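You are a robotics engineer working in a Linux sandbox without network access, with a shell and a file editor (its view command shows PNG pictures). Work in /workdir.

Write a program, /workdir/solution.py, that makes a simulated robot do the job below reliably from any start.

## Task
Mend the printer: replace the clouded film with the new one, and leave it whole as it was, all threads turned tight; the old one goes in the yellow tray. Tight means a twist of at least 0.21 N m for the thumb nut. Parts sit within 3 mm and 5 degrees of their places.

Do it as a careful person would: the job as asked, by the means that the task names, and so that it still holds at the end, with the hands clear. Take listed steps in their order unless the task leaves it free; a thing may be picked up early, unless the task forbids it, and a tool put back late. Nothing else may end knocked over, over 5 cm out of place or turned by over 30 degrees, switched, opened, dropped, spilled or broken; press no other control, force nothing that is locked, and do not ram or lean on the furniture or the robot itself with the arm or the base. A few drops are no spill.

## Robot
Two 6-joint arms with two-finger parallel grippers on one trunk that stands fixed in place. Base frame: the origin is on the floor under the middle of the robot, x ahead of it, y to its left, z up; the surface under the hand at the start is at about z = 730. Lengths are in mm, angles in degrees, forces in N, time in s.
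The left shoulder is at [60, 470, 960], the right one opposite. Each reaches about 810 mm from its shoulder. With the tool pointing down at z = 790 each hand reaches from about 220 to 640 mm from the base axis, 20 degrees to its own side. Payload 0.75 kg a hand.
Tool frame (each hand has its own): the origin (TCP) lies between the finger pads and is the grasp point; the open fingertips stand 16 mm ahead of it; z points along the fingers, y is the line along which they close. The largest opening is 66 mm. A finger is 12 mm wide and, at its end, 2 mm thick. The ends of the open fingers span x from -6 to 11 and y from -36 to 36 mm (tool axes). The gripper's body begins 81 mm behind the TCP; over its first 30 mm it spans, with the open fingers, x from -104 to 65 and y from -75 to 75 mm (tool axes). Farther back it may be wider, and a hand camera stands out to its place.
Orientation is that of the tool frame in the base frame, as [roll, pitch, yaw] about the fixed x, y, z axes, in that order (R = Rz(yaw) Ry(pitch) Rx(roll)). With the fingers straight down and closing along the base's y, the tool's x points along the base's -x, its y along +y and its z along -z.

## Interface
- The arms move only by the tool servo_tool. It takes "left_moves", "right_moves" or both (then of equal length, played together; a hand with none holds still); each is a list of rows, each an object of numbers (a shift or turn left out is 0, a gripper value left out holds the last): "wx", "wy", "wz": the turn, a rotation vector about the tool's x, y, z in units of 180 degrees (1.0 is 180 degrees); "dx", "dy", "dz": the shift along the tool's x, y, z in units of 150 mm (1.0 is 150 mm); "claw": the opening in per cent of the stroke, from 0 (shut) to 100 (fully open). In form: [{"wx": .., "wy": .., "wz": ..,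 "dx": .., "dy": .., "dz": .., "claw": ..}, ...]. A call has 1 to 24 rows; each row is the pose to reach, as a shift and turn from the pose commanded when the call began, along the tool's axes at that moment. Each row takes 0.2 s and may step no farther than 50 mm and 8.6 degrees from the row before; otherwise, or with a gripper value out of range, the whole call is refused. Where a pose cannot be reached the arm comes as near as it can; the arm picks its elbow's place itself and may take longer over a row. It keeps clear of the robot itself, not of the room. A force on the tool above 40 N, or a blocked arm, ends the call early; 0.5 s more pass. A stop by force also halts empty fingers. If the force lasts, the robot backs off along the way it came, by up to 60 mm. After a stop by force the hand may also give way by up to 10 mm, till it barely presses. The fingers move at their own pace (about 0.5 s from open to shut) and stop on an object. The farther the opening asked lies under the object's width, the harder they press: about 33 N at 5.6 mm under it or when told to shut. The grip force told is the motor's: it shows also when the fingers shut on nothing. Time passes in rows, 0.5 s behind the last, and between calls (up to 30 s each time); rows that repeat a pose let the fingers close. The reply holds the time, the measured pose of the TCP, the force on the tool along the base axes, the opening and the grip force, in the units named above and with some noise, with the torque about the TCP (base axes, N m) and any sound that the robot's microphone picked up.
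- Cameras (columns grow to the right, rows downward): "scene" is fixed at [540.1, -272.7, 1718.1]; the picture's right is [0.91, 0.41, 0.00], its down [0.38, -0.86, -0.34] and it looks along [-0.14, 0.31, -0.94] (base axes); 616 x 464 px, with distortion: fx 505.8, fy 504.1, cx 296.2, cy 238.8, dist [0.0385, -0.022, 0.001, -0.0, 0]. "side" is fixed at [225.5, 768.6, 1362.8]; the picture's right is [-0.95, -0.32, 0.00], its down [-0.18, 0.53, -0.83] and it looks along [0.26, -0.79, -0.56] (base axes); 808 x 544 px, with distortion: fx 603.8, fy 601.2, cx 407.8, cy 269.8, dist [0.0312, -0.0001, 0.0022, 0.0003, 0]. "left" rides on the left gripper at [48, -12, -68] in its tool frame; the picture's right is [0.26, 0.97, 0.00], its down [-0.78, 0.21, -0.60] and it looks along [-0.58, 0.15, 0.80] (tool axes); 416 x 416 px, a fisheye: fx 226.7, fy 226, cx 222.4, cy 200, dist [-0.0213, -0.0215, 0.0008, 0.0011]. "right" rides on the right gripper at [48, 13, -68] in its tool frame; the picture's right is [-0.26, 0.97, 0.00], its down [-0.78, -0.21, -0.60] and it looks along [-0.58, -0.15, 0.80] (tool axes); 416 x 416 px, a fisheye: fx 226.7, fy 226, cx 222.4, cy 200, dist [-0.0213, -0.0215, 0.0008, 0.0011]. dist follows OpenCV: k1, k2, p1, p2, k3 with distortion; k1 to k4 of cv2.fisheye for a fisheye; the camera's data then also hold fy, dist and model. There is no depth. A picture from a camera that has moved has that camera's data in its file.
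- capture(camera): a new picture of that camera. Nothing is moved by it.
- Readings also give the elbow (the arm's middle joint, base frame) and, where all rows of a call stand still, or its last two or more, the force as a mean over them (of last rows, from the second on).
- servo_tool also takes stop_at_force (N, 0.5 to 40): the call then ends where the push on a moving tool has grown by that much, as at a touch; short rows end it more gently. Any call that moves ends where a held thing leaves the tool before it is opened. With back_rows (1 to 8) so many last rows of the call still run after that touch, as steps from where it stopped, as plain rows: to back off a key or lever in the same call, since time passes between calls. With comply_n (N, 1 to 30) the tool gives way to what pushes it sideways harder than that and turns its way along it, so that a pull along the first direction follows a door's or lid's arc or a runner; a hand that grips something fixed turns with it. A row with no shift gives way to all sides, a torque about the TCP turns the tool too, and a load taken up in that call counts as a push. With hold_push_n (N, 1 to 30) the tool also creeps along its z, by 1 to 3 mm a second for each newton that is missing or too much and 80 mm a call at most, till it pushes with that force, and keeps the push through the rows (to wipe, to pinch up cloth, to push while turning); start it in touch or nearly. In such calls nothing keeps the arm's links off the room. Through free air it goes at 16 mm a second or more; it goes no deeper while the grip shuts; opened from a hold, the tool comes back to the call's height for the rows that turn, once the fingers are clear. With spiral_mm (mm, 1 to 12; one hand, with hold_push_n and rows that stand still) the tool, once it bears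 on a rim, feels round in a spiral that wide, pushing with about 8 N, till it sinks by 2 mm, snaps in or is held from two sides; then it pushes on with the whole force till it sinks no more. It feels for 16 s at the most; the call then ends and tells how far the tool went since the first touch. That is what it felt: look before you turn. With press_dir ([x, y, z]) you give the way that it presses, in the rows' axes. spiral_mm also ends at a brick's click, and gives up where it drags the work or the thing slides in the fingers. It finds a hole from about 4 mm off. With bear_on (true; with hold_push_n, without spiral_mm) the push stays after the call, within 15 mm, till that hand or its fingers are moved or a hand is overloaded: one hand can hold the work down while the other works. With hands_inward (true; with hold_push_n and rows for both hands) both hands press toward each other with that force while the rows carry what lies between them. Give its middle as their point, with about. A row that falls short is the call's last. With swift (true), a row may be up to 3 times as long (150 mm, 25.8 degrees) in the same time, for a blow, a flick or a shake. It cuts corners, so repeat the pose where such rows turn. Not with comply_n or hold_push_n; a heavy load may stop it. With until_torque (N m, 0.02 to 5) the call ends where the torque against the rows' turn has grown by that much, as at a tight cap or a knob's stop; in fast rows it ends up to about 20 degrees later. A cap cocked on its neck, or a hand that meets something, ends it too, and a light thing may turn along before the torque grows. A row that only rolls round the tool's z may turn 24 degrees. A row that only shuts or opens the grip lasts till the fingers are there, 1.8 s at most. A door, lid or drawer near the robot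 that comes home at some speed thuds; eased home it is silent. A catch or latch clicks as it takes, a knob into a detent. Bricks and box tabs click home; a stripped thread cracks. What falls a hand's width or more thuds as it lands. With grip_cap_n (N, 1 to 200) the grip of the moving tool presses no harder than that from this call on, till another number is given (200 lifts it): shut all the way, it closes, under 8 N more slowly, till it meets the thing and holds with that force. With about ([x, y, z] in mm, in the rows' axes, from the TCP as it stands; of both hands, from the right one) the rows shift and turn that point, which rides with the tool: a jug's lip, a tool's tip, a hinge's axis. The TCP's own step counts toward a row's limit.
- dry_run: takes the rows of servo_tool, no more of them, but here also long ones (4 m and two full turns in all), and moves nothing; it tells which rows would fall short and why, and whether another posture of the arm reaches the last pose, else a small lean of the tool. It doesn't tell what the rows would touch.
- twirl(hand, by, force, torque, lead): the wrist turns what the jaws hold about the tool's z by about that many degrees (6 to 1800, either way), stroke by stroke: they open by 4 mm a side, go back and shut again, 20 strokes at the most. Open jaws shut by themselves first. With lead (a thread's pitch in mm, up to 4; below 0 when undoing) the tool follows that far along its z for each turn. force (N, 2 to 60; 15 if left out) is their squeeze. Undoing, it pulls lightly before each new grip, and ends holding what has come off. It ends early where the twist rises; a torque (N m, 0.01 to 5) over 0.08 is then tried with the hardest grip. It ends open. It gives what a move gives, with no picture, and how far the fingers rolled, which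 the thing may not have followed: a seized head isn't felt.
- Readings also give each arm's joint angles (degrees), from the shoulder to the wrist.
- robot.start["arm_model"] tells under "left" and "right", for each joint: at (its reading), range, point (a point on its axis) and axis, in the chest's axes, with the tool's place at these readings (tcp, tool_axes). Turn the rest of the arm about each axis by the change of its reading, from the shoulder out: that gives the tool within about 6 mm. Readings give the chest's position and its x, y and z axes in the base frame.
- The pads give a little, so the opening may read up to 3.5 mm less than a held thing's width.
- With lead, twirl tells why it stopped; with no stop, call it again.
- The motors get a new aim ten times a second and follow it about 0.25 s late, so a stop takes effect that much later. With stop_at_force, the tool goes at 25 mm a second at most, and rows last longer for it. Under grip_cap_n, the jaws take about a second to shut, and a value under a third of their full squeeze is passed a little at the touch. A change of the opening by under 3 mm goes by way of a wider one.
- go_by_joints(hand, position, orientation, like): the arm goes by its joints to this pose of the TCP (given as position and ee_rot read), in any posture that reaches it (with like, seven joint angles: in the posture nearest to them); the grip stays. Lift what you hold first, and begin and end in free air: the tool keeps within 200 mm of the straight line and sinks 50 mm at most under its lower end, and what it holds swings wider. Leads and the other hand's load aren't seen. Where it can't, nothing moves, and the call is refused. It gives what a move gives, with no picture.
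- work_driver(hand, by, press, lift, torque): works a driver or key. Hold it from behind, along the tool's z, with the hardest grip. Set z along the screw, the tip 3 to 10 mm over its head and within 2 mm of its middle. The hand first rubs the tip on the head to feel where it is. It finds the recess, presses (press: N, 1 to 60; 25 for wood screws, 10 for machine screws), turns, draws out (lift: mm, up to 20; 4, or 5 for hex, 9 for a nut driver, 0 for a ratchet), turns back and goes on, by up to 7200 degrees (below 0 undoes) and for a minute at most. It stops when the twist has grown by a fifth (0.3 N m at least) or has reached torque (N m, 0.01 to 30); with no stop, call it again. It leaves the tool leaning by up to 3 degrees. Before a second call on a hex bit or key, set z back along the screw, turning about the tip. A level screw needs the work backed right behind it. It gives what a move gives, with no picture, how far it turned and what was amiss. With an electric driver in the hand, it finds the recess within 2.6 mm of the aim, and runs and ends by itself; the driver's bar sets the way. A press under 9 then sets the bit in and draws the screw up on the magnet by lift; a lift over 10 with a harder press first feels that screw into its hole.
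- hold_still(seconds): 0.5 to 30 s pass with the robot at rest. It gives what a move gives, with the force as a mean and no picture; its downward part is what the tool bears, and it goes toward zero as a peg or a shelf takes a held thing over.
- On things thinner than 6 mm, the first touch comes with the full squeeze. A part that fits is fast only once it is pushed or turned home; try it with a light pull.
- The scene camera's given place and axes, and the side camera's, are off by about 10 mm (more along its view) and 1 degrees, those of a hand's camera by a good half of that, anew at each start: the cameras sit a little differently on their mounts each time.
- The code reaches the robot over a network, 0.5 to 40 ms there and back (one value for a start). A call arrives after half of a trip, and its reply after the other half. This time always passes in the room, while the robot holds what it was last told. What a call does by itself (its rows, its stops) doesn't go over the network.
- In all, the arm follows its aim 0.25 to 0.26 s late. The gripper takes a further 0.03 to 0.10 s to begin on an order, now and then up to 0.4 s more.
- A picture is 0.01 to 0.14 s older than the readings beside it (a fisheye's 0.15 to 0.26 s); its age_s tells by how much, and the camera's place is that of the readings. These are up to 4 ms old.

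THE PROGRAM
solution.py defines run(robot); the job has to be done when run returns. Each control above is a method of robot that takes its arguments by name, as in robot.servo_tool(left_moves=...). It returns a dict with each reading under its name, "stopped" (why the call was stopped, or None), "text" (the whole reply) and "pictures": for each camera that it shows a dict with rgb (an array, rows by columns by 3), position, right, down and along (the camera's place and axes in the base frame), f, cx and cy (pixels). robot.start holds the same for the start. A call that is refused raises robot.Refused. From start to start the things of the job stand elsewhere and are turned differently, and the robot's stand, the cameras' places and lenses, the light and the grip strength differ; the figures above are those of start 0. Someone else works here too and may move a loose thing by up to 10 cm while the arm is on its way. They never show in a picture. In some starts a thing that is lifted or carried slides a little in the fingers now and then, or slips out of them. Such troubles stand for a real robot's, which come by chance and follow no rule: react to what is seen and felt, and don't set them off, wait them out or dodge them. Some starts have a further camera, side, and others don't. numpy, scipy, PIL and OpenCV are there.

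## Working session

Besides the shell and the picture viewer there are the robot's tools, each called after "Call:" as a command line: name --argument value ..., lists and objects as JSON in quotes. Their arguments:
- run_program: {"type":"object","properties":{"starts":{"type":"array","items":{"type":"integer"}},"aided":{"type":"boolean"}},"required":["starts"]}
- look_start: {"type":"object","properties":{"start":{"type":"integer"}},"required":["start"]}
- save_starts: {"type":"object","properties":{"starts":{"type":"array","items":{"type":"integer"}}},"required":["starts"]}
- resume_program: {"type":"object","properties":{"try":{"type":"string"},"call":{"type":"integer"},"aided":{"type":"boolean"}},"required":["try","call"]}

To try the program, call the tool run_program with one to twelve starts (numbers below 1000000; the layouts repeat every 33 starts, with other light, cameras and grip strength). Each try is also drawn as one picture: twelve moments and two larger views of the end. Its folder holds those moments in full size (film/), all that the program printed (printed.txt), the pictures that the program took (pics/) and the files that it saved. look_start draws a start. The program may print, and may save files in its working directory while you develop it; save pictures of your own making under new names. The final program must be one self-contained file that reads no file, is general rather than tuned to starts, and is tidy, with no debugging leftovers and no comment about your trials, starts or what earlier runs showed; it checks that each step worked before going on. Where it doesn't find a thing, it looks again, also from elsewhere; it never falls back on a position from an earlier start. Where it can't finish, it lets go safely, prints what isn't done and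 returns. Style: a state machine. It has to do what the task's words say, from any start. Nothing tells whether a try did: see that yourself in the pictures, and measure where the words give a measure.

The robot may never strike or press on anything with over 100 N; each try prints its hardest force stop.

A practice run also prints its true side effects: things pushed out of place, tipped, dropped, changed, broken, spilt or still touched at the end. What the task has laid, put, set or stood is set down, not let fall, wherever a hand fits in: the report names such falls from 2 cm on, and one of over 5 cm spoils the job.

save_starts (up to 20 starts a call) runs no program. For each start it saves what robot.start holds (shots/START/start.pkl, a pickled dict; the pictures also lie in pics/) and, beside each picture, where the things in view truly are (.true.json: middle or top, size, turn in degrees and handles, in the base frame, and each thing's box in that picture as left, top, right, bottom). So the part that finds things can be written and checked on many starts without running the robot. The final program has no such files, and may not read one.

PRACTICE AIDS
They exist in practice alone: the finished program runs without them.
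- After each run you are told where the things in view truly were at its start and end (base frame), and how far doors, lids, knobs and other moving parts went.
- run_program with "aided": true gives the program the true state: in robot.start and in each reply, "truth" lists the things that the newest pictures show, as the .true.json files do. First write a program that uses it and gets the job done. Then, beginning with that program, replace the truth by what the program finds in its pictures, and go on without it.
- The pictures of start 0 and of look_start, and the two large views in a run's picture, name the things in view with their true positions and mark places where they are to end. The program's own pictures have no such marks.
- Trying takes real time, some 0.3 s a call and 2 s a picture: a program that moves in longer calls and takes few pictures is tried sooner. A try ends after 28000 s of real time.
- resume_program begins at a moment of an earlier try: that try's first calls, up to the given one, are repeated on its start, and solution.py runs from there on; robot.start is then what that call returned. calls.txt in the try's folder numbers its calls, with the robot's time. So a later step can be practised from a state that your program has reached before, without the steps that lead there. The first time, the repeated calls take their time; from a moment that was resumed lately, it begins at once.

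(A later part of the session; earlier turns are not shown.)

```bash
cd /workdir && cat src/70_job.py
```

```text
# ---------------------------------------------------------------------------
# The job
# ---------------------------------------------------------------------------

THREAD, PITCH, PILOT = 6 * 360, 1.0, 3.0
# The wrist's friction is part of the torque reading, so tight is asked for with a wide margin over 0.21 N m.
TIGHT_READING, SLIP_READING, LEAN_FRICTION = 0.46, 0.31, 0.003
NUT_OPENING = 41
MOST_STROKES, MOST_TROUBLES = 30, 8


class Job:
    """A state machine: each state is a method that returns the next state, and any trouble leads to recover."""

    def __init__(self, robot):
        self.link = Link(robot)
        self.world = World(self.link)
        self.planner = Planner(self.world)
        self.resting, self.calibrated = set(), set()
        self.arm = self.thing = self.goal = self.plan = None
        self.troubles = Counter()

    def run(self, state=None):
        state = state or self.decide
        while state:
            checkpoint(self, state)  #DBG
            try:
                state = state()
            except Trouble as trouble:
                trace('TROUBLE', trouble)  #DBG
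                print(f"{state.__name__}: {trouble}")
                self.troubles[self.thing] += 1
                if sum(self.troubles.values()) > globals().get('STOP_AFTER', 99): return checkpoint(self, self.recover)  #DBG
                state = self.recover if self.troubles[self.thing] <= MOST_TROUBLES else self.give_up

    # Moves that several states share

    @staticmethod
    def rest_pose(arm, yaw=0):
        return shift(400, arm.side * 500, 1080) @ turn_z(arm.side * yaw) @ turn_y(-55) @ DOWN

    def rest(self, *arms):
        for arm in arms:
            if arm not in self.resting:
                arm.drive(self.planner.route(arm, self.rest_pose(arm), arm.width))
                arm.fix_command()
                self.resting.add(arm)

    def travel(self, arm, T, opening=None):
        self.rest(*[other for other in self.link.arms if other is not arm])
        self.resting.discard(arm)
        self.arm = arm
        arm.drive(self.planner.route(arm, T, opening or arm.width), rest=2, width=opening)

    def close_on(self, arm, width):
        arm.set_opening(0)
        trace('  grip', arm.width, arm.get('grip_force'))  #DBG
        if not arm.grips(width):
            raise Trouble(f"the fingers shut to {arm.width} mm, not on the {self.thing.name}")

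    def let_go(self, arm):
        arm.relax()
        arm.set_opening(min(arm.width + 12, FULL_OPEN))

    def look_at_load(self, arm, at_printer=False):
        if not self.world.measure_held(self.world.look(arm, at_printer), self.thing):
            raise Trouble(f"the {self.thing.name} does not show in the hand")

    # Choosing what comes next

    def open_steps(self):
        """What is left to do, in order: (thing, where it goes), with None for the table."""
        world = self.world
        stack = [world.new_film, world.frame, *world.nuts[::-1]]
        steps = [(part, world.printer) for part in stack if not (part.mounted and part.fast)]
        if not world.in_tray(world.old_film):
            steps.insert(0, (world.old_film, world.tray))
        lowest = min([part.seat[2, 3] for part in stack if not part.mounted] + [FRAME_TOP])
        return [(part, None) for part in stack[::-1] if part.mounted and part.seat[2, 3] > lowest] + steps

    def decide(self):
        world = self.world
        if any(arm.mount is None for arm in self.link.arms):
            return self.calibrate_cameras
        if world.printer is None:
            return self.find_printer
        if len(self.calibrated) < 2:
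            return self.calibrate_arm
        world.survey()
        steps = self.open_steps()
        if not steps:
            return self.inspect
        (self.thing, self.goal), self.plan = steps[0], None
        if any(thing.lost for thing in world.things):
            return self.find
        if self.thing.shape is NUT and self.thing.mounted:
            return self.screw_on if self.goal else self.unscrew
        return self.pick

    # Getting to know the scene

    def calibrate_cameras(self):
        """Find each hand camera's place on its hand from the outline of the fingers."""
        for arm in self.link.arms:
            best = 0.0
            for yaw in (0, -25, 25):
                arm.drive(arm.through([arm.q, arm.joints_for(self.rest_pose(arm, yaw))], 55, 16))
                arm.fix_command()
                shots = []
                for width in (FULL_OPEN, 48):
                    arm.set_opening(width, rest=1)
                    shots.append((self.link.capture(arm.name, False), arm.width))
                mount, quality = fit_mount(shots, inv(arm.pose) @ shots[-1][0].pose)
                trace('  mount', arm.name, quality, mount[:3, 3])  #DBG
                if quality >= best:
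                    arm.mount, best = mount, quality
                if best > 0.85:
                    break
            self.resting.add(arm)
        return self.decide

    def find_printer(self):
        """Look from above, and failing that from each hand in turn."""
        if self.world.find_printer(self.link.capture("scene")):
            return self.decide
        for arm in self.link.arms:
            home = arm.q
            high = shift(300, arm.side * 130, 1060) @ turn_z(arm.side * -30) @ DOWN
            arm.drive(arm.through([home, arm.joints_for(high)], 55, 16), rest=2, width=FULL_OPEN)
            view = self.link.capture(arm.name)
            arm.drive(arm.through([arm.q, home], 55, 16))
            if self.world.find_printer(view):
                return self.decide
        raise Trouble("the printer is not in sight")

    def calibrate_arm(self):
        """Learn the offsets of one arm's joints from three views of the printer."""
        arm = next(arm for arm in self.link.arms[::-1] if arm not in self.calibrated)
        for index, place in enumerate(((150, 190, 0, 30), (110, 110, -20, 10), (110, 120, 30, -30))):
            self.travel(arm, self.planner.lookout(arm, self.world.printer.pose[:3, 3], *place), FULL_OPEN)
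            self.world.look(arm, True, index == 0)
        self.rest(arm)
        self.calibrated.add(arm)
        return self.decide

    def find(self):
        """Look for a lost thing from above, then from the hands: where it was seen last, and all over the mat."""
        world = self.world
        thing = self.thing = next(thing for thing in world.things if thing.lost)
        self.rest(*self.link.arms)
        world.search(world.overview(), thing)
        thing.lost = True
        points = [] if thing.local is None else [thing.pose[:3, 3]] * 2
        points += list(apply(world.printer.pose, [(0, 0, 0), (-140, 0, -DECK), (-30, -240, -DECK), (-30, 240, -DECK)]))
        for index, point in enumerate(points):
            arm = self.link.arms[bool(point[1] < 0)]
            self.travel(arm, self.planner.lookout(arm, point, 30, 170, 0, 60 * (index % 2)), FULL_OPEN)
            if world.search(world.look(arm), thing):
                return self.decide
        raise Trouble(f"the {thing.name} is not in sight")

    # Moving one part

    def pick(self):
        """Come down on the part, looking twice whether it is still there, and lift it."""
        world, thing = self.world, self.thing
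        self.plan = arm, grip, _, _ = self.planner.plan(thing, self.goal)
        mounted, planned = thing.mounted, thing.pose
        self.travel(arm, shift(z=HOVER) @ planned @ grip.tool, grip.width + 14)
        for height in (18, 0):
            view = world.look(arm, mounted)
            if not (mounted or world.locate(view, thing)):
                raise Trouble(f"the {thing.name} is not where it was")
            change = untwist(inv(planned) @ thing.pose)
            if norm(change[:3]) > 15 or norm(change[3:]) > (25 if thing.shape is NUT else 8):
                raise Trouble(f"the {thing.name} has moved")
            arm.move(shift(z=height) @ thing.pose @ grip.tool, pace=10, rest=1)
        arm.settle(thing.pose @ grip.tool, side=0.8)
        self.close_on(arm, grip.width)
        thing.put(thing.pose, arm)
        if not mounted:
            arm.rise(35, free=False, rest=1)
        elif not arm.slide(STUD_TOP + 12 - thing.seat[2, 3], step=10):
            raise Trouble(f"the {thing.name} sticks on the studs")
        self.look_at_load(arm)
        return self.mount if self.plan.parent is world.printer else self.set_down

    def set_down(self):
        """Lower the part onto the table or into the tray until it bears, let go, and see where it lies."""
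        world, thing = self.world, self.thing
        arm, _, parent, target = self.plan

        def tool(height):
            return shift(z=height) @ (target if parent is None else parent.pose @ target) @ inv(thing.local)

        self.travel(arm, tool(45 if parent else 35))
        view = world.look(arm)
        seen = world.measure_held(view, thing)
        if parent:
            planned = parent.pose
            if not world.locate(view, parent) or norm(untwist(inv(planned) @ parent.pose)) > 25:
                raise Trouble("the tray has moved")
            arm.settle(tool(40), side=2, height=6)
        if seen:
            arm.move(tool(14), pace=10, free=False)
        if arm.slide(tool(-20)[2, 3] - arm.pose[2, 3], step=5):
            raise Trouble(f"nothing bears the {thing.name}")
        if seen and arm.pose[2, 3] > tool(9)[2, 3]:
            raise Trouble(f"something lies under the {thing.name}")
        self.let_go(arm)
        thing.put(thing.pose)
        arm.rise(HOVER, rest=1)
        if not world.locate(world.look(arm), thing):
            raise Trouble(f"the {thing.name} is not where it was set down")
        if parent and not world.in_tray(thing):
            raise Trouble(f"the {thing.name} is not all in the tray")
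        return self.decide

    def over_studs(self, height):
        """The tool's pose that holds the part level, with its holes at a height over the studs' tips."""
        return self.world.printer.pose @ levelled(self.plan.target, STUD_TOP + height) @ inv(self.thing.local)

    def hole_offsets(self):
        """Look where each of the held part's holes is, from the tip of its stud."""
        self.look_at_load(self.arm)
        holes = [(0, 0, 0)] if self.thing.shape is NUT else [(0, -STUD_Y, 0), (0, STUD_Y, 0)]
        offsets = apply(inv(self.world.printer.pose) @ self.thing.pose, holes) - apply(levelled(self.plan.target, STUD_TOP), holes)
        trace('  offsets', offsets.ravel(), 'lean', lean_of(self.thing.pose)[:2])  #DBG
        return offsets

    def mount(self):
        """Bring the part's holes close over the studs by sight."""
        arm, thing = self.plan.arm, self.thing
        self.travel(arm, self.over_studs(18))
        self.look_at_load(arm, True)
        for height in (7, 4, 4):
            arm.settle(self.over_studs(height), side=0.5, height=2, point=thing.local[:3, 3])
            offsets = self.hole_offsets()
            if norm(offsets[:, :2]).max() < 0.8 and offsets[:, 2].max() < 7:
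                break
        return self.lower_on_studs

    def lower_on_studs(self):
        """Lower the part by feel. Where it catches, stir it; where that fails, back off and aim again."""
        world, arm, thing = self.world, self.arm, self.thing
        is_nut = thing.shape is NUT
        bottom = -PILOT if is_nut else thing.seat[2, 3] - STUD_TOP
        for attempt in range(7):
            arm.slide(self.over_studs(bottom - 3)[2, 3] - arm.pose[2, 3], step=5)
            depth = self.hole_offsets()[:, 2].max()
            if depth < bottom + (1.5 if is_nut else 3):
                break
            trace('  caught', attempt)  #DBG
            if attempt % 2:
                arm.move(self.over_studs(depth + 5), free=False)
                arm.settle(self.over_studs(depth + 3), height=2, point=thing.local[:3, 3])
            elif is_nut and attempt > 2:
                arm.feel_for_hole()
            else:
                arm.stir(self.over_studs(depth), *((5, 0) if is_nut else (4, 1)))
        else:
            raise Trouble(f"the {thing.name} does not go down on the studs")
        if is_nut:
            thing.put(thing.pose, world.printer)
            thing.undone, thing.fast = THREAD, False
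            return self.screw_on
        self.let_go(arm)
        thing.put(world.printer.pose @ thing.seat)
        arm.rise(HOVER, rest=1)
        if not (world.locate(world.look(arm), thing) and thing.mounted):
            raise Trouble(f"the {thing.name} is not down in its place")
        return self.decide

    # Turning a nut

    def nut_tool(self, strokes, yaw, firm=False):
        """The tool's pose around the nut on its stud."""
        return self.world.printer.pose @ shift(*self.thing.local[:3, 3]) @ nut_grip(yaw, strokes.lean, firm).tool

    def tool_yaw(self, strokes):
        yaw = yaw_of(inv(self.world.printer.pose) @ strokes.arm.pose @ DOWN)
        middle = (strokes.low + strokes.high) / 2
        return middle + wrap(yaw - middle)

    def look_at_nut(self, arm):
        """See how the nut is turned, and check the count of its turns against its height."""
        nut = self.thing
        nut.local = shift(*nut.seat[:2, 3], nut.local[2, 3]) @ turn_z(yaw_of(nut.local))
        if not self.world.measure(self.world.look(arm, True), nut, (2, 2, 2, 0.5, 0.5, 20), (shift(), turn_z(15))):
            nut.lost = True
            raise Trouble(f"the {nut.name} does not show on its stud")
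        gap = nut.local[2, 3] - FRAME_TOP
        nut.undone = np.clip(nut.undone, 360 * (gap - 2) / PITCH, 360 * (gap + 2) / PITCH)

    def swing(self, strokes, angle, pace, rise=0.0, firm=False, **options):
        """Turn the hand about the stud."""
        arm, yaw = strokes.arm, self.tool_yaw(strokes)
        shares = eased(abs(angle) / pace) if strokes.lean else np.linspace(0, 1, int(abs(angle) / pace) + 2)[1:]
        path = [arm.joints_for(shift(z=rise * f) @ self.nut_tool(strokes, yaw + angle * f, firm)) for f in (0, *shares)]
        arm.drive(arm.q + np.array(path[1:]) - path[0], **options)

    def grip_flats(self, strokes, near, firm=False):
        """Bring the open fingers to a pair of the nut's flats close to a yaw, and shut on them."""
        def flats(yaw):
            return yaw + (yaw_of(self.thing.local) - yaw) % 30 - 15

        arm = strokes.arm
        yaw = flats(np.clip(near, strokes.low + 15, strokes.high - 15))
        if norm((arm.pose - self.nut_tool(strokes, self.tool_yaw(strokes)))[:3, 3]) < 8:
            self.swing(strokes, yaw - self.tool_yaw(strokes), 14 if strokes.lean else 23, width=NUT_OPENING, rest=2)
        else:
            self.travel(arm, shift(z=25) @ self.nut_tool(strokes, yaw), NUT_OPENING)
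            self.look_at_nut(arm)
            arm.move(self.nut_tool(strokes, yaw), pace=10, rest=1)
        self.look_at_nut(arm)
        arm.settle(self.nut_tool(strokes, np.clip(flats(yaw), strokes.low, strokes.high), firm), side=1.0, roll=5)
        self.close_on(arm, NUT_WIDTH)

    def turn_nut(self, strokes, angle, press=0.0, firm=False):
        nut, rise = self.thing, PITCH * angle / 360
        nut.local, nut.undone, nut.fast = nut.local @ shift(z=rise) @ turn_z(angle), nut.undone + angle, False
        self.swing(strokes, angle, 10 if strokes.lean or firm else 23, rise - press, firm, free=False)
        trace('   turned %.0f to %.0f' % (angle, nut.undone), 'z %.1f' % nut.local[2, 3], strokes.arm.get('contact_force'), strokes.arm.get('torque'), strokes.arm.width, (inv(self.nut_tool(strokes, self.tool_yaw(strokes), firm)) @ strokes.arm.pose)[:3, 3], round(self.tool_yaw(strokes), 1))  #DBG

    def unscrew(self):
        """Turn the nut up stroke by stroke, and lift it off once it is past the thread's end."""
        nut, strokes = self.thing, self.planner.strokes(self.thing)
        arm = strokes.arm
        for _ in range(MOST_STROKES):
            self.grip_flats(strokes, strokes.low)
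            self.turn_nut(strokes, np.clip(THREAD + 120 - nut.undone, 30, strokes.high - self.tool_yaw(strokes)))
            if nut.undone > THREAD + 60:
                break
        else:
            raise Trouble(f"the {nut.name} does not come up its thread")
        nut.put(nut.pose, arm)
        if not arm.slide(12, step=4):
            nut.undone = THREAD - 200
            raise Trouble(f"the {nut.name} does not come off")
        arm.rise(10, rest=1)
        self.look_at_load(arm)
        self.plan = self.planner.plan(nut, None)
        return self.set_down

    def screw_on(self):
        """Run the nut down its thread, to a little short of its seat."""
        nut, strokes = self.thing, self.planner.strokes(self.thing)
        for stroke in range(MOST_STROKES):
            if nut.undone < 60:
                return self.tighten
            if stroke or not strokes.arm.grips(NUT_WIDTH):
                self.grip_flats(strokes, strokes.high)
            angle = min(self.tool_yaw(strokes) - strokes.low, nut.undone - 30)
            self.turn_nut(strokes, -angle, press=1.0 if nut.undone > THREAD - 540 else 0.0)
        raise Trouble(f"the {nut.name} does not go down its thread")

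    def tighten(self):
        """Turn on in small steps until the torque is high, or stays up while the fingers slip."""
        nut, strokes = self.thing, self.planner.strokes(self.thing)
        arm = strokes.arm
        for _ in range(4):
            self.grip_flats(strokes, (strokes.low + strokes.high) / 2 + 55, firm=True)
            torques = [0.0]
            while self.tool_yaw(strokes) > strokes.low + 10 and len(torques) < 40:
                self.turn_nut(strokes, -10 if torques[-1] < 0.25 else -5, firm=True)
                torques.append(arm.get("torque")[2] - LEAN_FRICTION * strokes.lean)
                if np.mean(torques[-2:]) > TIGHT_READING or min(torques[-7:]) > SLIP_READING:
                    trace('  tight at', nut.undone, np.array(torques))  #DBG
                    nut.undone, nut.fast = 0.0, True
                    self.let_go(arm)
                    arm.rise(25, rest=1)
                    self.look_at_nut(arm)
                    return self.decide
        raise Trouble(f"the {nut.name} does not get tight")

    # Ending, and going on after trouble

    def inspect(self):
        """Look the printer over and take the hands away."""
        world = self.world
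        arm = self.link.arms[bool(world.printer.pose[1, 3] < 0)]
        self.travel(arm, self.planner.lookout(arm, world.printer.pose[:3, 3], 40, 140, 0, 45), FULL_OPEN)
        view = world.look(arm, True)
        for self.thing in (world.new_film, world.frame, *world.nuts):
            if not (world.locate(view, self.thing) and self.thing.mounted):
                raise Trouble(f"the {self.thing.name} does not show in its place")
        self.rest(*self.link.arms)
        world.survey()
        if self.open_steps():
            raise Trouble("a part has left its place")
        print("The new film is in, both thumb nuts are tight, and the clouded film lies in the tray.")

    def recover(self):
        """Stop pressing. Carry on with a part that is still held clear of the studs; else let go and back off."""
        arm, world = self.arm, self.world
        if arm is None or arm in self.resting:
            return self.decide
        self.planner.failed += [self.plan] if self.plan else []
        arm.relax()
        load = world.held_by(arm)
        if load and arm.width > 3 and arm.get("grip_force") > 8:
            if not world.on_studs(load):
                arm.rise(20, free=False, rest=1)
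                seen = world.measure_held(world.look(arm), load)
                world.survey()
                onward = seen and self.troubles[load] % 3 and not world.tray.lost
                self.plan = self.planner.plan(load, self.goal if onward else None)
                return self.mount if self.plan.parent is world.printer else self.set_down
            arm.slide(-STUD_TOP, step=5)
        self.let_go(arm)
        if load:
            load.put(load.pose)
            load.lost = True
        arm.rise(30, free=False)
        return self.decide

    def give_up(self):
        """Lower what is held until it bears, let go, take the hands away and tell what is not done."""
        arm, world = self.arm, self.world
        steps = self.open_steps() if world.printer else []
        if arm and arm not in self.resting:
            with suppress(Trouble):
                if world.held_by(arm) and arm.width > 3:
                    arm.slide(world.table - arm.pose[2, 3], step=8)
            with suppress(Trouble):
                self.let_go(arm)
                arm.rise(30, free=False)
                self.rest(arm)
        print("The printer is not mended.")
        for thing, goal in steps:
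            what = "taken off" if goal is None else "put in the tray" if goal is world.tray else "fitted"
            print(f"Not done: the {thing.name} is not {what}.")


def run(robot):
    if dev_run(robot): return  #DBG
    Job(robot).run()
```

```bash
cd /workdir && cat src/10_geom.py src/20_shapes.py src/40_arm.py src/45_grips.py
```

```text
from collections import Counter, namedtuple
from contextlib import suppress
from functools import lru_cache
from itertools import chain, product

import cv2
import numpy as np
from scipy.spatial.transform import Rotation
import pickle, time, sys  #DBG
np.set_printoptions(precision=2, suppress=True, linewidth=250)  #DBG
LOG = {'calls': 0, 'n': 0, 't': 0}  #DBG
def trace(*a): print('[%d %.0fs]' % (LOG['calls'], LOG['t']), *a, file=LOG.get('f') or sys.stdout, flush=True)  #DBG

# ---------------------------------------------------------------------------
# Poses (4 x 4 matrices, mm and degrees)
# ---------------------------------------------------------------------------


def pose(rotation, position):
    T = np.eye(4)
    T[:3, :3], T[:3, 3] = rotation, position
    return T


def inv(T):
    return pose(T[:3, :3].T, -T[:3, :3].T @ T[:3, 3])


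def apply(T, points):
    return np.asarray(points, float) @ T[:3, :3].T + T[:3, 3]


def twist(x):
    """The pose for a shift x[:3] and a rotation vector x[3:]."""
    return pose(cv2.Rodrigues(np.radians(np.array(x[3:], float)))[0], x[:3])


def untwist(T):
    return np.r_[T[:3, 3], Rotation.from_matrix(T[:3, :3]).as_rotvec(degrees=True)]


def shift(x=0.0, y=0.0, z=0.0):
    return pose(np.eye(3), (x, y, z))


def turn_x(angle):
    return twist([0, 0, 0, angle, 0, 0])


def turn_y(angle):
    return twist([0, 0, 0, 0, angle, 0])


def turn_z(angle):
    return twist([0, 0, 0, 0, 0, angle])


def wrap(angle):
    return (angle + 180) % 360 - 180


def norm(v):
    return np.linalg.norm(v, axis=-1)


def lean_of(T):
    """The level rotation vector that tips the vertical into T's z axis."""
    z = T[:3, 2]
    side = np.hypot(z[0], z[1])
    return np.array([-z[1], z[0], 0]) * np.degrees(np.arctan2(side, z[2])) / max(side, 1e-9)


def leaned(lean):
    return twist(np.r_[0, 0, 0, lean])


def tilt_of(T):
    return np.degrees(np.arccos(np.clip(T[2, 2], -1, 1)))


def yaw_of(T):
    return np.degrees(np.arctan2(T[1, 0] - T[0, 1], T[0, 0] + T[1, 1]))


def levelled(T, z=None):
    return shift(T[0, 3], T[1, 3], T[2, 3] if z is None else z) @ turn_z(yaw_of(T))


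def slopes(function, size, step=0.01):
    """The Jacobian at zero of a function of a vector."""
    at_zero = function(np.zeros(size))
    return np.array([function(d) - at_zero for d in np.eye(size) * step]).T / step


def block(xs, ys, zs):
    return np.array([(x, y, z) for x in xs for y in ys for z in zs], float)


DOWN = turn_y(180)

# ---------------------------------------------------------------------------
# Arm kinematics
# ---------------------------------------------------------------------------

UPPER_ARM, UPPER_BEND, FOREARM, HAND = 305.85, 11.23, 300.0, 199.7
JOINT_LOW = np.array([-170, -100, 24, -150, 12, -171])
JOINT_HIGH = np.array([170, 66, 172, 150, 122, 171])


def joint_margin(q):
    return min((q - JOINT_LOW).min(), (JOINT_HIGH - q).min())


class Chain:
    """Waist, shoulder, elbow and a three-joint wrist."""

    def __init__(self, shoulder, sense):
        self.shoulder, self.sense = np.array(shoulder, float), sense

    def forward(self, q):
        s = self.sense
        return (shift(*self.shoulder) @ turn_z(s * q[0]) @ turn_y(q[1] + UPPER_BEND) @ shift(z=UPPER_ARM)
                @ turn_y(q[2] - UPPER_BEND) @ shift(z=FOREARM)
                @ turn_z(s * q[3]) @ turn_y(q[4]) @ turn_z(s * q[5]) @ shift(z=HAND))

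    def inverse(self, T):
        x, y, z = T[:3, 3] - HAND * T[:3, 2] - self.shoulder
        cosine = (x * x + y * y + z * z - UPPER_ARM ** 2 - FOREARM ** 2) / (2 * UPPER_ARM * FOREARM)
        elbow = np.arccos(np.clip(cosine, -1, 1))
        upper = (np.arctan2(np.hypot(x, y), z)
                 - np.arctan2(FOREARM * np.sin(elbow), UPPER_ARM + FOREARM * np.cos(elbow)))
        waist, upper, elbow = np.degrees([np.arctan2(y, x), upper, elbow])
        R = (turn_z(waist) @ turn_y(upper + elbow))[:3, :3].T @ T[:3, :3]
        a, b, c = np.degrees([np.arctan2(R[1, 2], R[0, 2]), np.arccos(np.clip(R[2, 2], -1, 1)),
                              np.arctan2(R[2, 1], -R[2, 0])])
        s = self.sense
        return np.array([s * waist, upper - UPPER_BEND, elbow + UPPER_BEND, s * a, b, s * c])


# ---------------------------------------------------------------------------
# Shapes of the things. The printer's frame has its origin on the deck midway
# between the studs, x toward the tower and y along the studs; each part has
# its origin in the middle of its underside and the same axes when mounted.
# ---------------------------------------------------------------------------

OTHER, RED, BLUE, BLACK, CREAM, STEEL, WHITE, GREEN, YELLOW, HOLE, UNSURE = range(11)


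class Shape:
    """A body made of upright prisms: (outline, bottom, top, material)."""

    def __init__(self, *prisms):
        self.prisms = prisms
        normals, offsets, first, edges = [], [], [], []
        for outline, bottom, top, _ in prisms:
            along = np.roll(outline, -1, 0) - outline
            outward = np.c_[along[:, 1], -along[:, 0]] / norm(along)[:, None]
            first.append(len(normals))
            normals += [(a, b, 0) for a, b in outward] + [(0, 0, 1), (0, 0, -1)]
            offsets += list((outward * outline).sum(1)) + [top, -bottom]
            low, high = (np.c_[outline, np.full(len(outline), z)] for z in (bottom, top))
            edges += [np.stack(ends, 1) for ends in
                      ((low, np.roll(low, -1, 0)), (high, np.roll(high, -1, 0)), (low, high))]
        self.normals, self.offsets, self.first = np.array(normals, float), np.array(offsets, float), first
        self.edges = np.concatenate(edges)
        self.materials = np.array([p[3] for p in prisms])
        self.hulls = [np.concatenate([np.c_[p[0], np.full(len(p[0]), z)] for z in p[1:3]]) for p in prisms]
        self.points = dotted(self.edges, 12)
        self.low, self.high = self.points.min(0), self.points.max(0)

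    def hulls_of(self, material):
        return [hull for hull, m in zip(self.hulls, self.materials) if m == material]

    def cast(self, T, rays):
        """Distance and material that camera rays meet, with the body at T in the camera's frame."""
        rate = rays @ T[:3, :3] @ self.normals.T
        rate[np.abs(rate) < 1e-9] = 1e-9
        t = (self.offsets - self.normals @ inv(T)[:3, 3]) / rate
        enter = np.maximum.reduceat(np.where(rate < 0, t, -np.inf), self.first, 1)
        leave = np.minimum.reduceat(np.where(rate > 0, t, np.inf), self.first, 1)
        enter[(enter > leave) | (enter < 0)] = np.inf
        return enter.min(1), np.where(np.isfinite(enter.min(1)), self.materials[enter.argmin(1)], OTHER)

    def distance(self, T, points, most=30.0):
        """A lower bound of the points' distance from the body at T (negative inside), up to most."""
        points = apply(inv(T), points)
        points = points[((points > self.low - most) & (points < self.high + most)).all(1)]
        if not len(points):
            return most
        return np.maximum.reduceat(points @ self.normals.T - self.offsets, self.first, 1).min()


def dotted(edges, gap):
    """Points along edges, at most gap apart."""
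    points = np.concatenate([np.linspace(a, b, int(norm(b - a) / gap) + 2) for a, b in edges])
    return np.unique(points.round(1), axis=0)


def box(x0, x1, y0, y1, bottom, top, material):
    return np.array([(x0, y0), (x1, y0), (x1, y1), (x0, y1)], float), bottom, top, material


def disc(x, y, radius, bottom, top, material, sides=12):
    a = np.arange(sides) * 2 * np.pi / sides
    return np.c_[x + radius * np.cos(a), y + radius * np.sin(a)], bottom, top, material


def ring(x_out, y_out, x_in, y_in, *rest):
    return [box(-x_out, -x_in, -y_out, y_out, *rest), box(x_in, x_out, -y_out, y_out, *rest),
            box(-x_in, x_in, y_in, y_out, *rest), box(-x_in, x_in, -y_out, -y_in, *rest)]


TABLE, DECK, STUD_Y, STUD_TOP, FILM_TOP, FRAME_TOP = 730.0, 60.0, 86.0, 42.0, 6.0, 32.0
CARRIER = [*ring(48, 98, 38, 64, 1.8, 6, BLUE), *ring(48, 98, 44, 72, 0, 1.8, BLUE), box(-68, -48, -16.7, 16.7, 0, 20, BLUE)]
NEW_FILM = Shape(*CARRIER)
OLD_FILM = Shape(*CARRIER, box(-38, 38, -64, 64, 0, 1.8, CREAM))
FRAME = Shape(*ring(46.8, 73.9, 38.7, 64.4, 0, 26, BLACK),
              box(-13.9, 13.9, 73.9, 98, 0, 26, BLACK), box(-13.9, 13.9, -98, -73.9, 0, 26, BLACK),
              *[disc(0, y, 4, 25, 26.02, HOLE) for y in (-STUD_Y, STUD_Y)])
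NUT = Shape(disc(0, 0, 14, 5, 20, RED), disc(0, 0, 9, 0, 5, UNSURE), disc(0, 0, 3.1, 19, 20.02, BLACK))
TRAY = Shape(*ring(78.5, 118.5, 74, 114, 0, 24, YELLOW), box(-74, 74, -114, 114, 0, 4, YELLOW))
PRINTER = Shape(box(-70.5, 114.3, -104, 104, -3, 0, STEEL), box(-72, 116.7, -106, 106, -58, -3, WHITE),
                box(92.5, 111.2, -21.6, 21.6, 0, 155, BLACK),
                box(76, 94, -18, 18, 118, 148, UNSURE), box(86, 94, -6, 6, 0, 155, UNSURE),
                *[disc(0, y, 3.2, 0, STUD_TOP, UNSURE, 6) for y in (-STUD_Y, STUD_Y)])
SCREEN = Shape(box(-35, 35, -61.5, 61.5, -1, 0.2, BLACK))
# Space to keep out of: the robot's platform (base frame), and the leaflet and all else behind the printer.
PLATFORM = Shape(box(-200, 178, -800, 800, 600, 836, UNSURE))
BACKDROP = [Shape(box(150, 600, -70, 800, -60, 210, UNSURE)), Shape(box(300, 600, -800, -70, -60, 210, UNSURE))]
ROOM_AT_TAB = Shape(box(-90, -48, -20, 20, 0, 20, UNSURE))

# One finger in the tool's frame, with y counted from its pad: cross-sections
# (z, x from, x to, y from, y to) and three straight edges of its outline.
FINGER = np.array([(16, -0.5, 8.5, 0, 2.5), (-25, -15.5, 16, 4, 22.5), (-36, -19, 20, 5, 23),
                   (-40.5, -21, 24, 5.5, 40.5), (-54.5, -25, 22.5, 7, 33), (-80, -20, 14, 8.5, 33)])
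FINGER_EDGES = np.array([[(2.47, -0.15, 16.69), (-3.02, 0.16, 14.11)],
                         [(-4.18, 0.76, 8.14), (-24.36, 6.48, -48.52)],
                         [(9.40, 4.24, 11.46), (15.72, 17.61, -19.11)]])


# The rest of the hand: the fingers' rail, the camera, the housing opposite to it and the wrist.
HAND_BLOCKS = [block((-30, 35), (-75, 75), (-125, -79)), block((30, 68), (-28, 28), (-100, -58)),
               block((-102, -30), (-21, 21), (-135, -96)), block((-112, -100), (-21, 21), (-135, -108)),
               block((-32, 32), (-36, 36), (-230, -125))]


def finger_hulls(width):
    corners = np.array([[(x, y + width / 2, s[0]) for x in s[1:3] for y in s[3:]] for s in FINGER])
    return [corners[i:i + 2].reshape(-1, 3) * (1, side, 1) for side in (-1, 1) for i in range(len(FINGER) - 1)]


@lru_cache
def hand_points(width):
    """Points on the edges of the hand, for keeping it clear of things."""
    pairs = [(i, i | bit) for i in range(8) for bit in (1, 2, 4) if not i & bit]
    return dotted([(h[i], h[j]) for h in finger_hulls(width) + HAND_BLOCKS for i, j in pairs], 12)


# ---------------------------------------------------------------------------
# Moving an arm
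# ---------------------------------------------------------------------------

FULL_OPEN = 66.0
# For each joint, in degrees: how far its command must lie below or above its reading before it moves,
# what sag and friction add to that for each metre of reach, and the least step that is worth asking for.
FRICTION_BAND = np.array([[-0.13, -0.53, -0.55, -0.18, -0.35, -0.15], [0.16, 0.65, 0.15, 0.15, 0.24, 0.2]])
BAND_PER_METRE = np.array([[0, -4.5, 0, 0, 0, 0], [0, -2.0, 0, 0, 0, 0]])
LEAST_STEP = np.array([0.04, 0.1, 0.05, 0.03, 0.03, 0.05])


class Trouble(Exception):
    """A step did not work."""


def eased(count):
    """Shares of a way, for about so many rows, starting and ending slowly."""
    count = int(np.ceil(max(count, 0.1)))
    paces = np.r_[1.0] if count == 1 else np.r_[0.5, np.ones(count - 1), 0.5, 0.15]
    return np.cumsum(paces) / paces.sum()


class Arm:
    """One arm. Poses are true ones: the readings corrected by what the hand's camera has shown."""

    def __init__(self, link, name):
        self.link, self.name = link, name
        model = link.reading["arm_model"][name]
        self.chain = Chain(np.add(link.reading["chest position"], model["point"][1]), np.sign(model["axis"][0][2]))
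        self.side = 1 if name == "left" else -1
        self.error = np.zeros(6)
        self.mount = None
        self.read()
        self.extra_lead = np.zeros((2, 6))
        self.guess_command()

    def get(self, key):
        return self.link.reading[f"{self.name}_{key}"]

    def read(self):
        """Join the joint readings with the finer reading of the tool's position."""
        q = np.delete(np.array(self.get("joint angles"), float), 2)
        J = slopes(lambda d: self.chain.forward(q + d)[:3, 3], 6)
        miss = self.get("position") - self.chain.forward(q)[:3, 3]
        self.q = q + J.T @ np.linalg.solve(J @ J.T + 6 * np.eye(3), miss)
        self.width = self.get("gripper_width")

    @property
    def pose(self):
        return self.pose_at(self.q)

    def pose_at(self, q):
        return self.chain.forward(q + self.error)

    def joints_for(self, T):
        return wrap(self.chain.inverse(T) - self.error)

    def band(self, q):
        reach = norm((apply(self.chain.forward(q), (0, 0, -HAND / 2)) - self.chain.shoulder)[:2])
        return FRICTION_BAND + BAND_PER_METRE * reach / 1000 + self.extra_lead

    def guess_command(self):
        self.command, self.command_known = self.q + np.clip(0, *self.band(self.q)), False

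    def fix_command(self):
        """Rows count from the commanded pose, which is never told; go_by_joints sets it outright."""
        if not self.command_known:
            T = self.chain.forward(self.command)
            self.link.call("go_by_joints", hand=self.name, position=T[:3, 3].tolist(),
                           orientation=Rotation.from_matrix(T[:3, :3]).as_euler("xyz", degrees=True).tolist(),
                           like=np.insert(self.command, 2, 0).tolist())
            self.command_known = True

    def send(self, commands, width):
        """Play joint commands as rows of servo_tool, after setting the opening if one is given."""
        steps, swift = [self.command] * (width is not None), False
        for last, q in zip([self.command] + commands, commands):
            x = untwist(inv(self.chain.forward(last)) @ self.chain.forward(q))
            size = max(norm(x[:3]) / 48, norm(x[3:]) / 8.3)
            swift = swift or size > 1
            steps += list(np.linspace(last, q, int(size / 3) + 2)[1:])
        for i in range(0, len(steps), 24):
            origin, rows = inv(self.chain.forward(self.command)), []
            for self.command in steps[i:i + 24]:
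                x = untwist(origin @ self.chain.forward(self.command)) / (150, 150, 150, 180, 180, 180)
                rows.append(dict(zip(("dx", "dy", "dz", "wx", "wy", "wz"), x.round(7).tolist())))
            if width is not None and i == 0:
                rows[0]["claw"] = float(np.clip(100 * width / FULL_OPEN, 0, 100))
            stopped = self.link.call("servo_tool", swift=bool(swift), **{self.name + "_moves": rows})["stopped"]
            if stopped:
                self.guess_command()
                raise Trouble(stopped)

    def drive(self, path, rest=0, free=True, width=None):
        """Go through joint angles, leading each joint by its friction; in free air, adapt that lead."""
        commands, first, last, way = [], self.q, self.q, np.zeros(6)
        for q in path:
            if joint_margin(q) < -5:
                trace('beyond reach', q, self.chain.forward(q)[:3, 3])  #DBG
                raise Trouble(f"a pose lies beyond the {self.name} arm's reach")
            moves = (np.abs(q - last) > LEAST_STEP) | ((q - last) * way > 0)
            way, last = np.where(moves, np.sign(q - last), way), np.where(moves, q, last)
            low, high = self.band(q)
            commands.append(last + (low + high) / 2 + way * (high - low) / 2)
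        self.send(commands + commands[-1:] * rest, width)
        LOG.setdefault('moves', []).append((LOG['calls'], self.name, free, first, last, self.q, way, self.extra_lead.copy(), len(path), rest))  #DBG
        if np.abs(last - first).max() > 3:
            self.extra_lead *= 0.5
        elif free:
            self.extra_lead = np.clip(self.extra_lead + 0.4 * (last - self.q) * [way < 0, way > 0], -0.4, 0.4)

    def through(self, corners, pace, turn):
        """Rows of joint angles along straight lines between corners, at so many mm and degrees a row."""
        steps = [untwist(inv(self.pose_at(a)) @ self.pose_at(a + (b - a) / 10)) * 10 for a, b in zip(corners, corners[1:])]
        rows = np.cumsum([0] + [max(norm(x[:3]) / pace, norm(x[3:]) / turn, 1e-6) for x in steps])
        return np.array([np.interp(eased(rows[-1]) * rows[-1], rows, angles) for angles in np.transpose(corners)]).T

    def move(self, T, pace=15.0, **options):
        """Go straight to a pose close by, at so many mm a row."""
        start = self.pose
        x = untwist(inv(start) @ T)
        shares = eased(max(norm(x[:3]) / pace, norm(x[3:]) / 6))
        self.drive([self.joints_for(start @ twist(x * f)) for f in shares], **options)

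    def rise(self, height, **options):
        self.move(shift(z=height) @ self.pose, **options)

    def slide(self, height, step):
        """Go up or down in steps for as long as the hand follows; tell whether it got there."""
        start = self.pose
        for z in np.linspace(0, height, int(np.ceil(abs(height) / step)) + 1)[1:]:
            self.move(shift(z=z) @ start, pace=5, free=False)
            lag = (start[2, 3] + z - self.pose[2, 3]) * np.sign(height)
            trace('   slide %.1f lag %.1f' % (z, lag), (self.pose - start)[:2, 3], self.get('contact_force'))  #DBG
            if lag > (8 if height > 0 else 5):
                return False
        return True

    def stir(self, T, radius, roll=0.0):
        """Keep pressing while the wrist takes the tool round a pose in a spiral, rocking it about the vertical."""
        start = self.pose

        def offset(A):
            return np.r_[(A - start)[:2, 3], yaw_of(A @ inv(start))]

        phase = np.arange(0, 7 * radius, np.pi / 4)
        size = np.interp(phase, (0, phase[-4], phase[-1]), (1 / radius, 1, 0))
        spiral = np.array([radius * np.cos(phase), radius * np.sin(phase), roll * np.sin(0.6 * phase)]) * size
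        J = slopes(lambda d: offset(self.pose_at(self.q + np.r_[0, 0, 0, d])), 3)
        turns = np.linalg.solve(J, spiral + offset(T)[:, None]).T
        leads = np.where(np.diff(turns, axis=0, prepend=0) < 0, *self.band(self.q)[:, 3:])
        self.send([np.r_[self.command[:3], wrist] for wrist in self.q[3:] + turns + leads], None)

    def feel_for_hole(self):
        """The robot's own search, which presses harder than stir."""
        self.link.call("servo_tool", hold_push_n=4, spiral_mm=4, press_dir=(-self.pose[2, :3]).tolist(),
                       **{self.name + "_moves": [{"dz": 0}] * 2})
        self.guess_command()
        self.fix_command()

    def settle(self, T, side=0.6, height=1.5, roll=None, point=(0, 0, 0)):
        """Creep up on a pose in free air; the wrist, which sticks least, makes the last small steps."""
        def miss(q):
            A = self.pose_at(q)
            return np.r_[apply(A, point) - apply(T, point), untwist(A @ inv(T))[3:]] / allowed

        allowed = np.array([side, side, height, 0.8, 0.8, roll or 0.7 * side])
        for _ in range(5):
            left = miss(self.q)
            if np.abs(left).max() < 1:
                break
            J = slopes(lambda d: miss(self.q + np.r_[0, 0, 0, d]), 3)
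            change = -np.linalg.lstsq(J, left, rcond=None)[0]
            if np.abs(left + J @ change).max() < 0.9:
                self.drive([self.q + np.r_[0, 0, 0, change]])
            else:
                self.move(T)
        trace('   settled', _, miss(self.q) * allowed)  #DBG

    def set_opening(self, width, rest=0):
        self.send([self.command] * rest, width)

    def grips(self, width):
        return width - 4 < self.width < width + 3 and self.get("grip_force") > 8

    def relax(self):
        """Stop pressing on whatever the hand touches."""
        self.drive([self.q], free=False)

    def hulls(self):
        """Convex bodies (base frame) that cover the hand and the arm."""
        joint = block(*[(-45, 45)] * 3)
        bones = [apply(self.pose, (0, 0, -HAND)), self.get("elbow"), self.chain.shoulder]
        return ([apply(self.pose, h) for h in finger_hulls(self.width) + HAND_BLOCKS]
                + [np.r_[joint + a, joint + b] for a, b in zip(bones, bones[1:])])


class Link:
    """The robot, its latest readings and its two arms."""

    def __init__(self, robot):
        self.robot, self.reading = robot, dict(robot.start)
        self.arms = [Arm(self, "left"), Arm(self, "right")]
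        self.scene_camera = None

    def call(self, control, **arguments):
        try:
            reply = getattr(self.robot, control)(**arguments)
        except self.robot.Refused as refusal:
            raise Trouble(f"{control} was refused: {refusal}") from None
        LOG['calls'] += 1; LOG['t'] = reply.get('time', LOG['t'])  #DBG
        if LOG.get('f'): pickle.dump((LOG['calls'], control, arguments, {k: v for k, v in reply.items() if k not in ('pictures', 'truth')}, {a.name: a.command for a in self.arms}), open('raw.pkl', 'ab'))  #DBG
        if reply.get('truth'): LOG['truth'] = reply['truth']  #DBG
        extra = [l for l in reply['text'].split('\n') if not l.startswith(('left_', 'right_', 'time', 'chest', 'taken', 'stops so')) and 'joints allow' not in l]  #DBG
        if extra: trace('  reply', control, extra)  #DBG
        if "time" in reply:
            self.reading.update(reply)
            for arm in self.arms:
                arm.read()
        return reply

    def capture(self, camera, mounted=True):
        """A view with the robot itself ruled out."""
        picture = self.call("capture", camera=camera)["pictures"][camera]
        view = View(picture)
        view.n = LOG['calls']; view.picture = picture; view.camera = camera  #DBG
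        if camera == "scene" and self.scene_camera is not None:
            view.pose = self.scene_camera
        hulls = []
        for arm in self.arms:
            if arm.name != camera:
                hulls += arm.hulls()
            elif mounted:
                view.pose = arm.pose @ arm.mount
                hulls += [apply(arm.pose, h) for h in finger_hulls(arm.width)]
        view.hide(hulls)
        return view


# ---------------------------------------------------------------------------
# Grips
# ---------------------------------------------------------------------------

PAD = np.array([3.0, 0.0, 13.5])
NUT_WIDTH = 27.0
# tool is the tool's pose in the thing's frame.
Grip = namedtuple("Grip", "tool width cost")


def pinch(x, y, height, yaw, lean, width, cost=0.0, pad=PAD[0]):
    """A grip across a width at (x, y) of a thing, with the fingertips down to a height, leaning about the pads."""
    tip = 2.5 * np.cos(np.radians(lean)) + 4.5 * abs(np.sin(np.radians(lean)))
    tool = shift(x, y, height + tip) @ turn_z(yaw) @ turn_y(-lean) @ DOWN @ shift(-pad, 0, -PAD[2])
    return Grip(tool, width, cost + (lean / 15) ** 2)


def nut_grip(yaw, lean, firm=False):
    """On the wrist's axis, a nut is turned by one joint alone; in the middle of the pads, it is held more firmly."""
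    return pinch(0, 0, 7.5, yaw, lean, NUT_WIDTH, pad=2.5 if lean or firm else 0.0)


LEANS = (0, 10, -10, 20, -20, 30, -30, 40, -40, 50)
NUT_GRIPS = [nut_grip(yaw, lean) for yaw in range(15, 360, 30) for lean in LEANS]
# The frame is taken off its middle, toward the camera, which then sees one of its ends.
FRAME_GRIPS = [pinch(x, y, height, yaw, lean, 8, cost) for x in (-42.8, 42.8) for y, yaw in ((30, -90), (-30, 90))
               for height, cost in ((11, 0), (17, 1)) for lean in LEANS]
FILM_GRIPS = [pinch(-58, 0, 9, yaw, lean, width, cost) for lean in LEANS
              for yaw, width, cost in ((-90, 20, 0), (90, 20, 0), (0, 33.4, 5), (180, 33.4, 5))]
```

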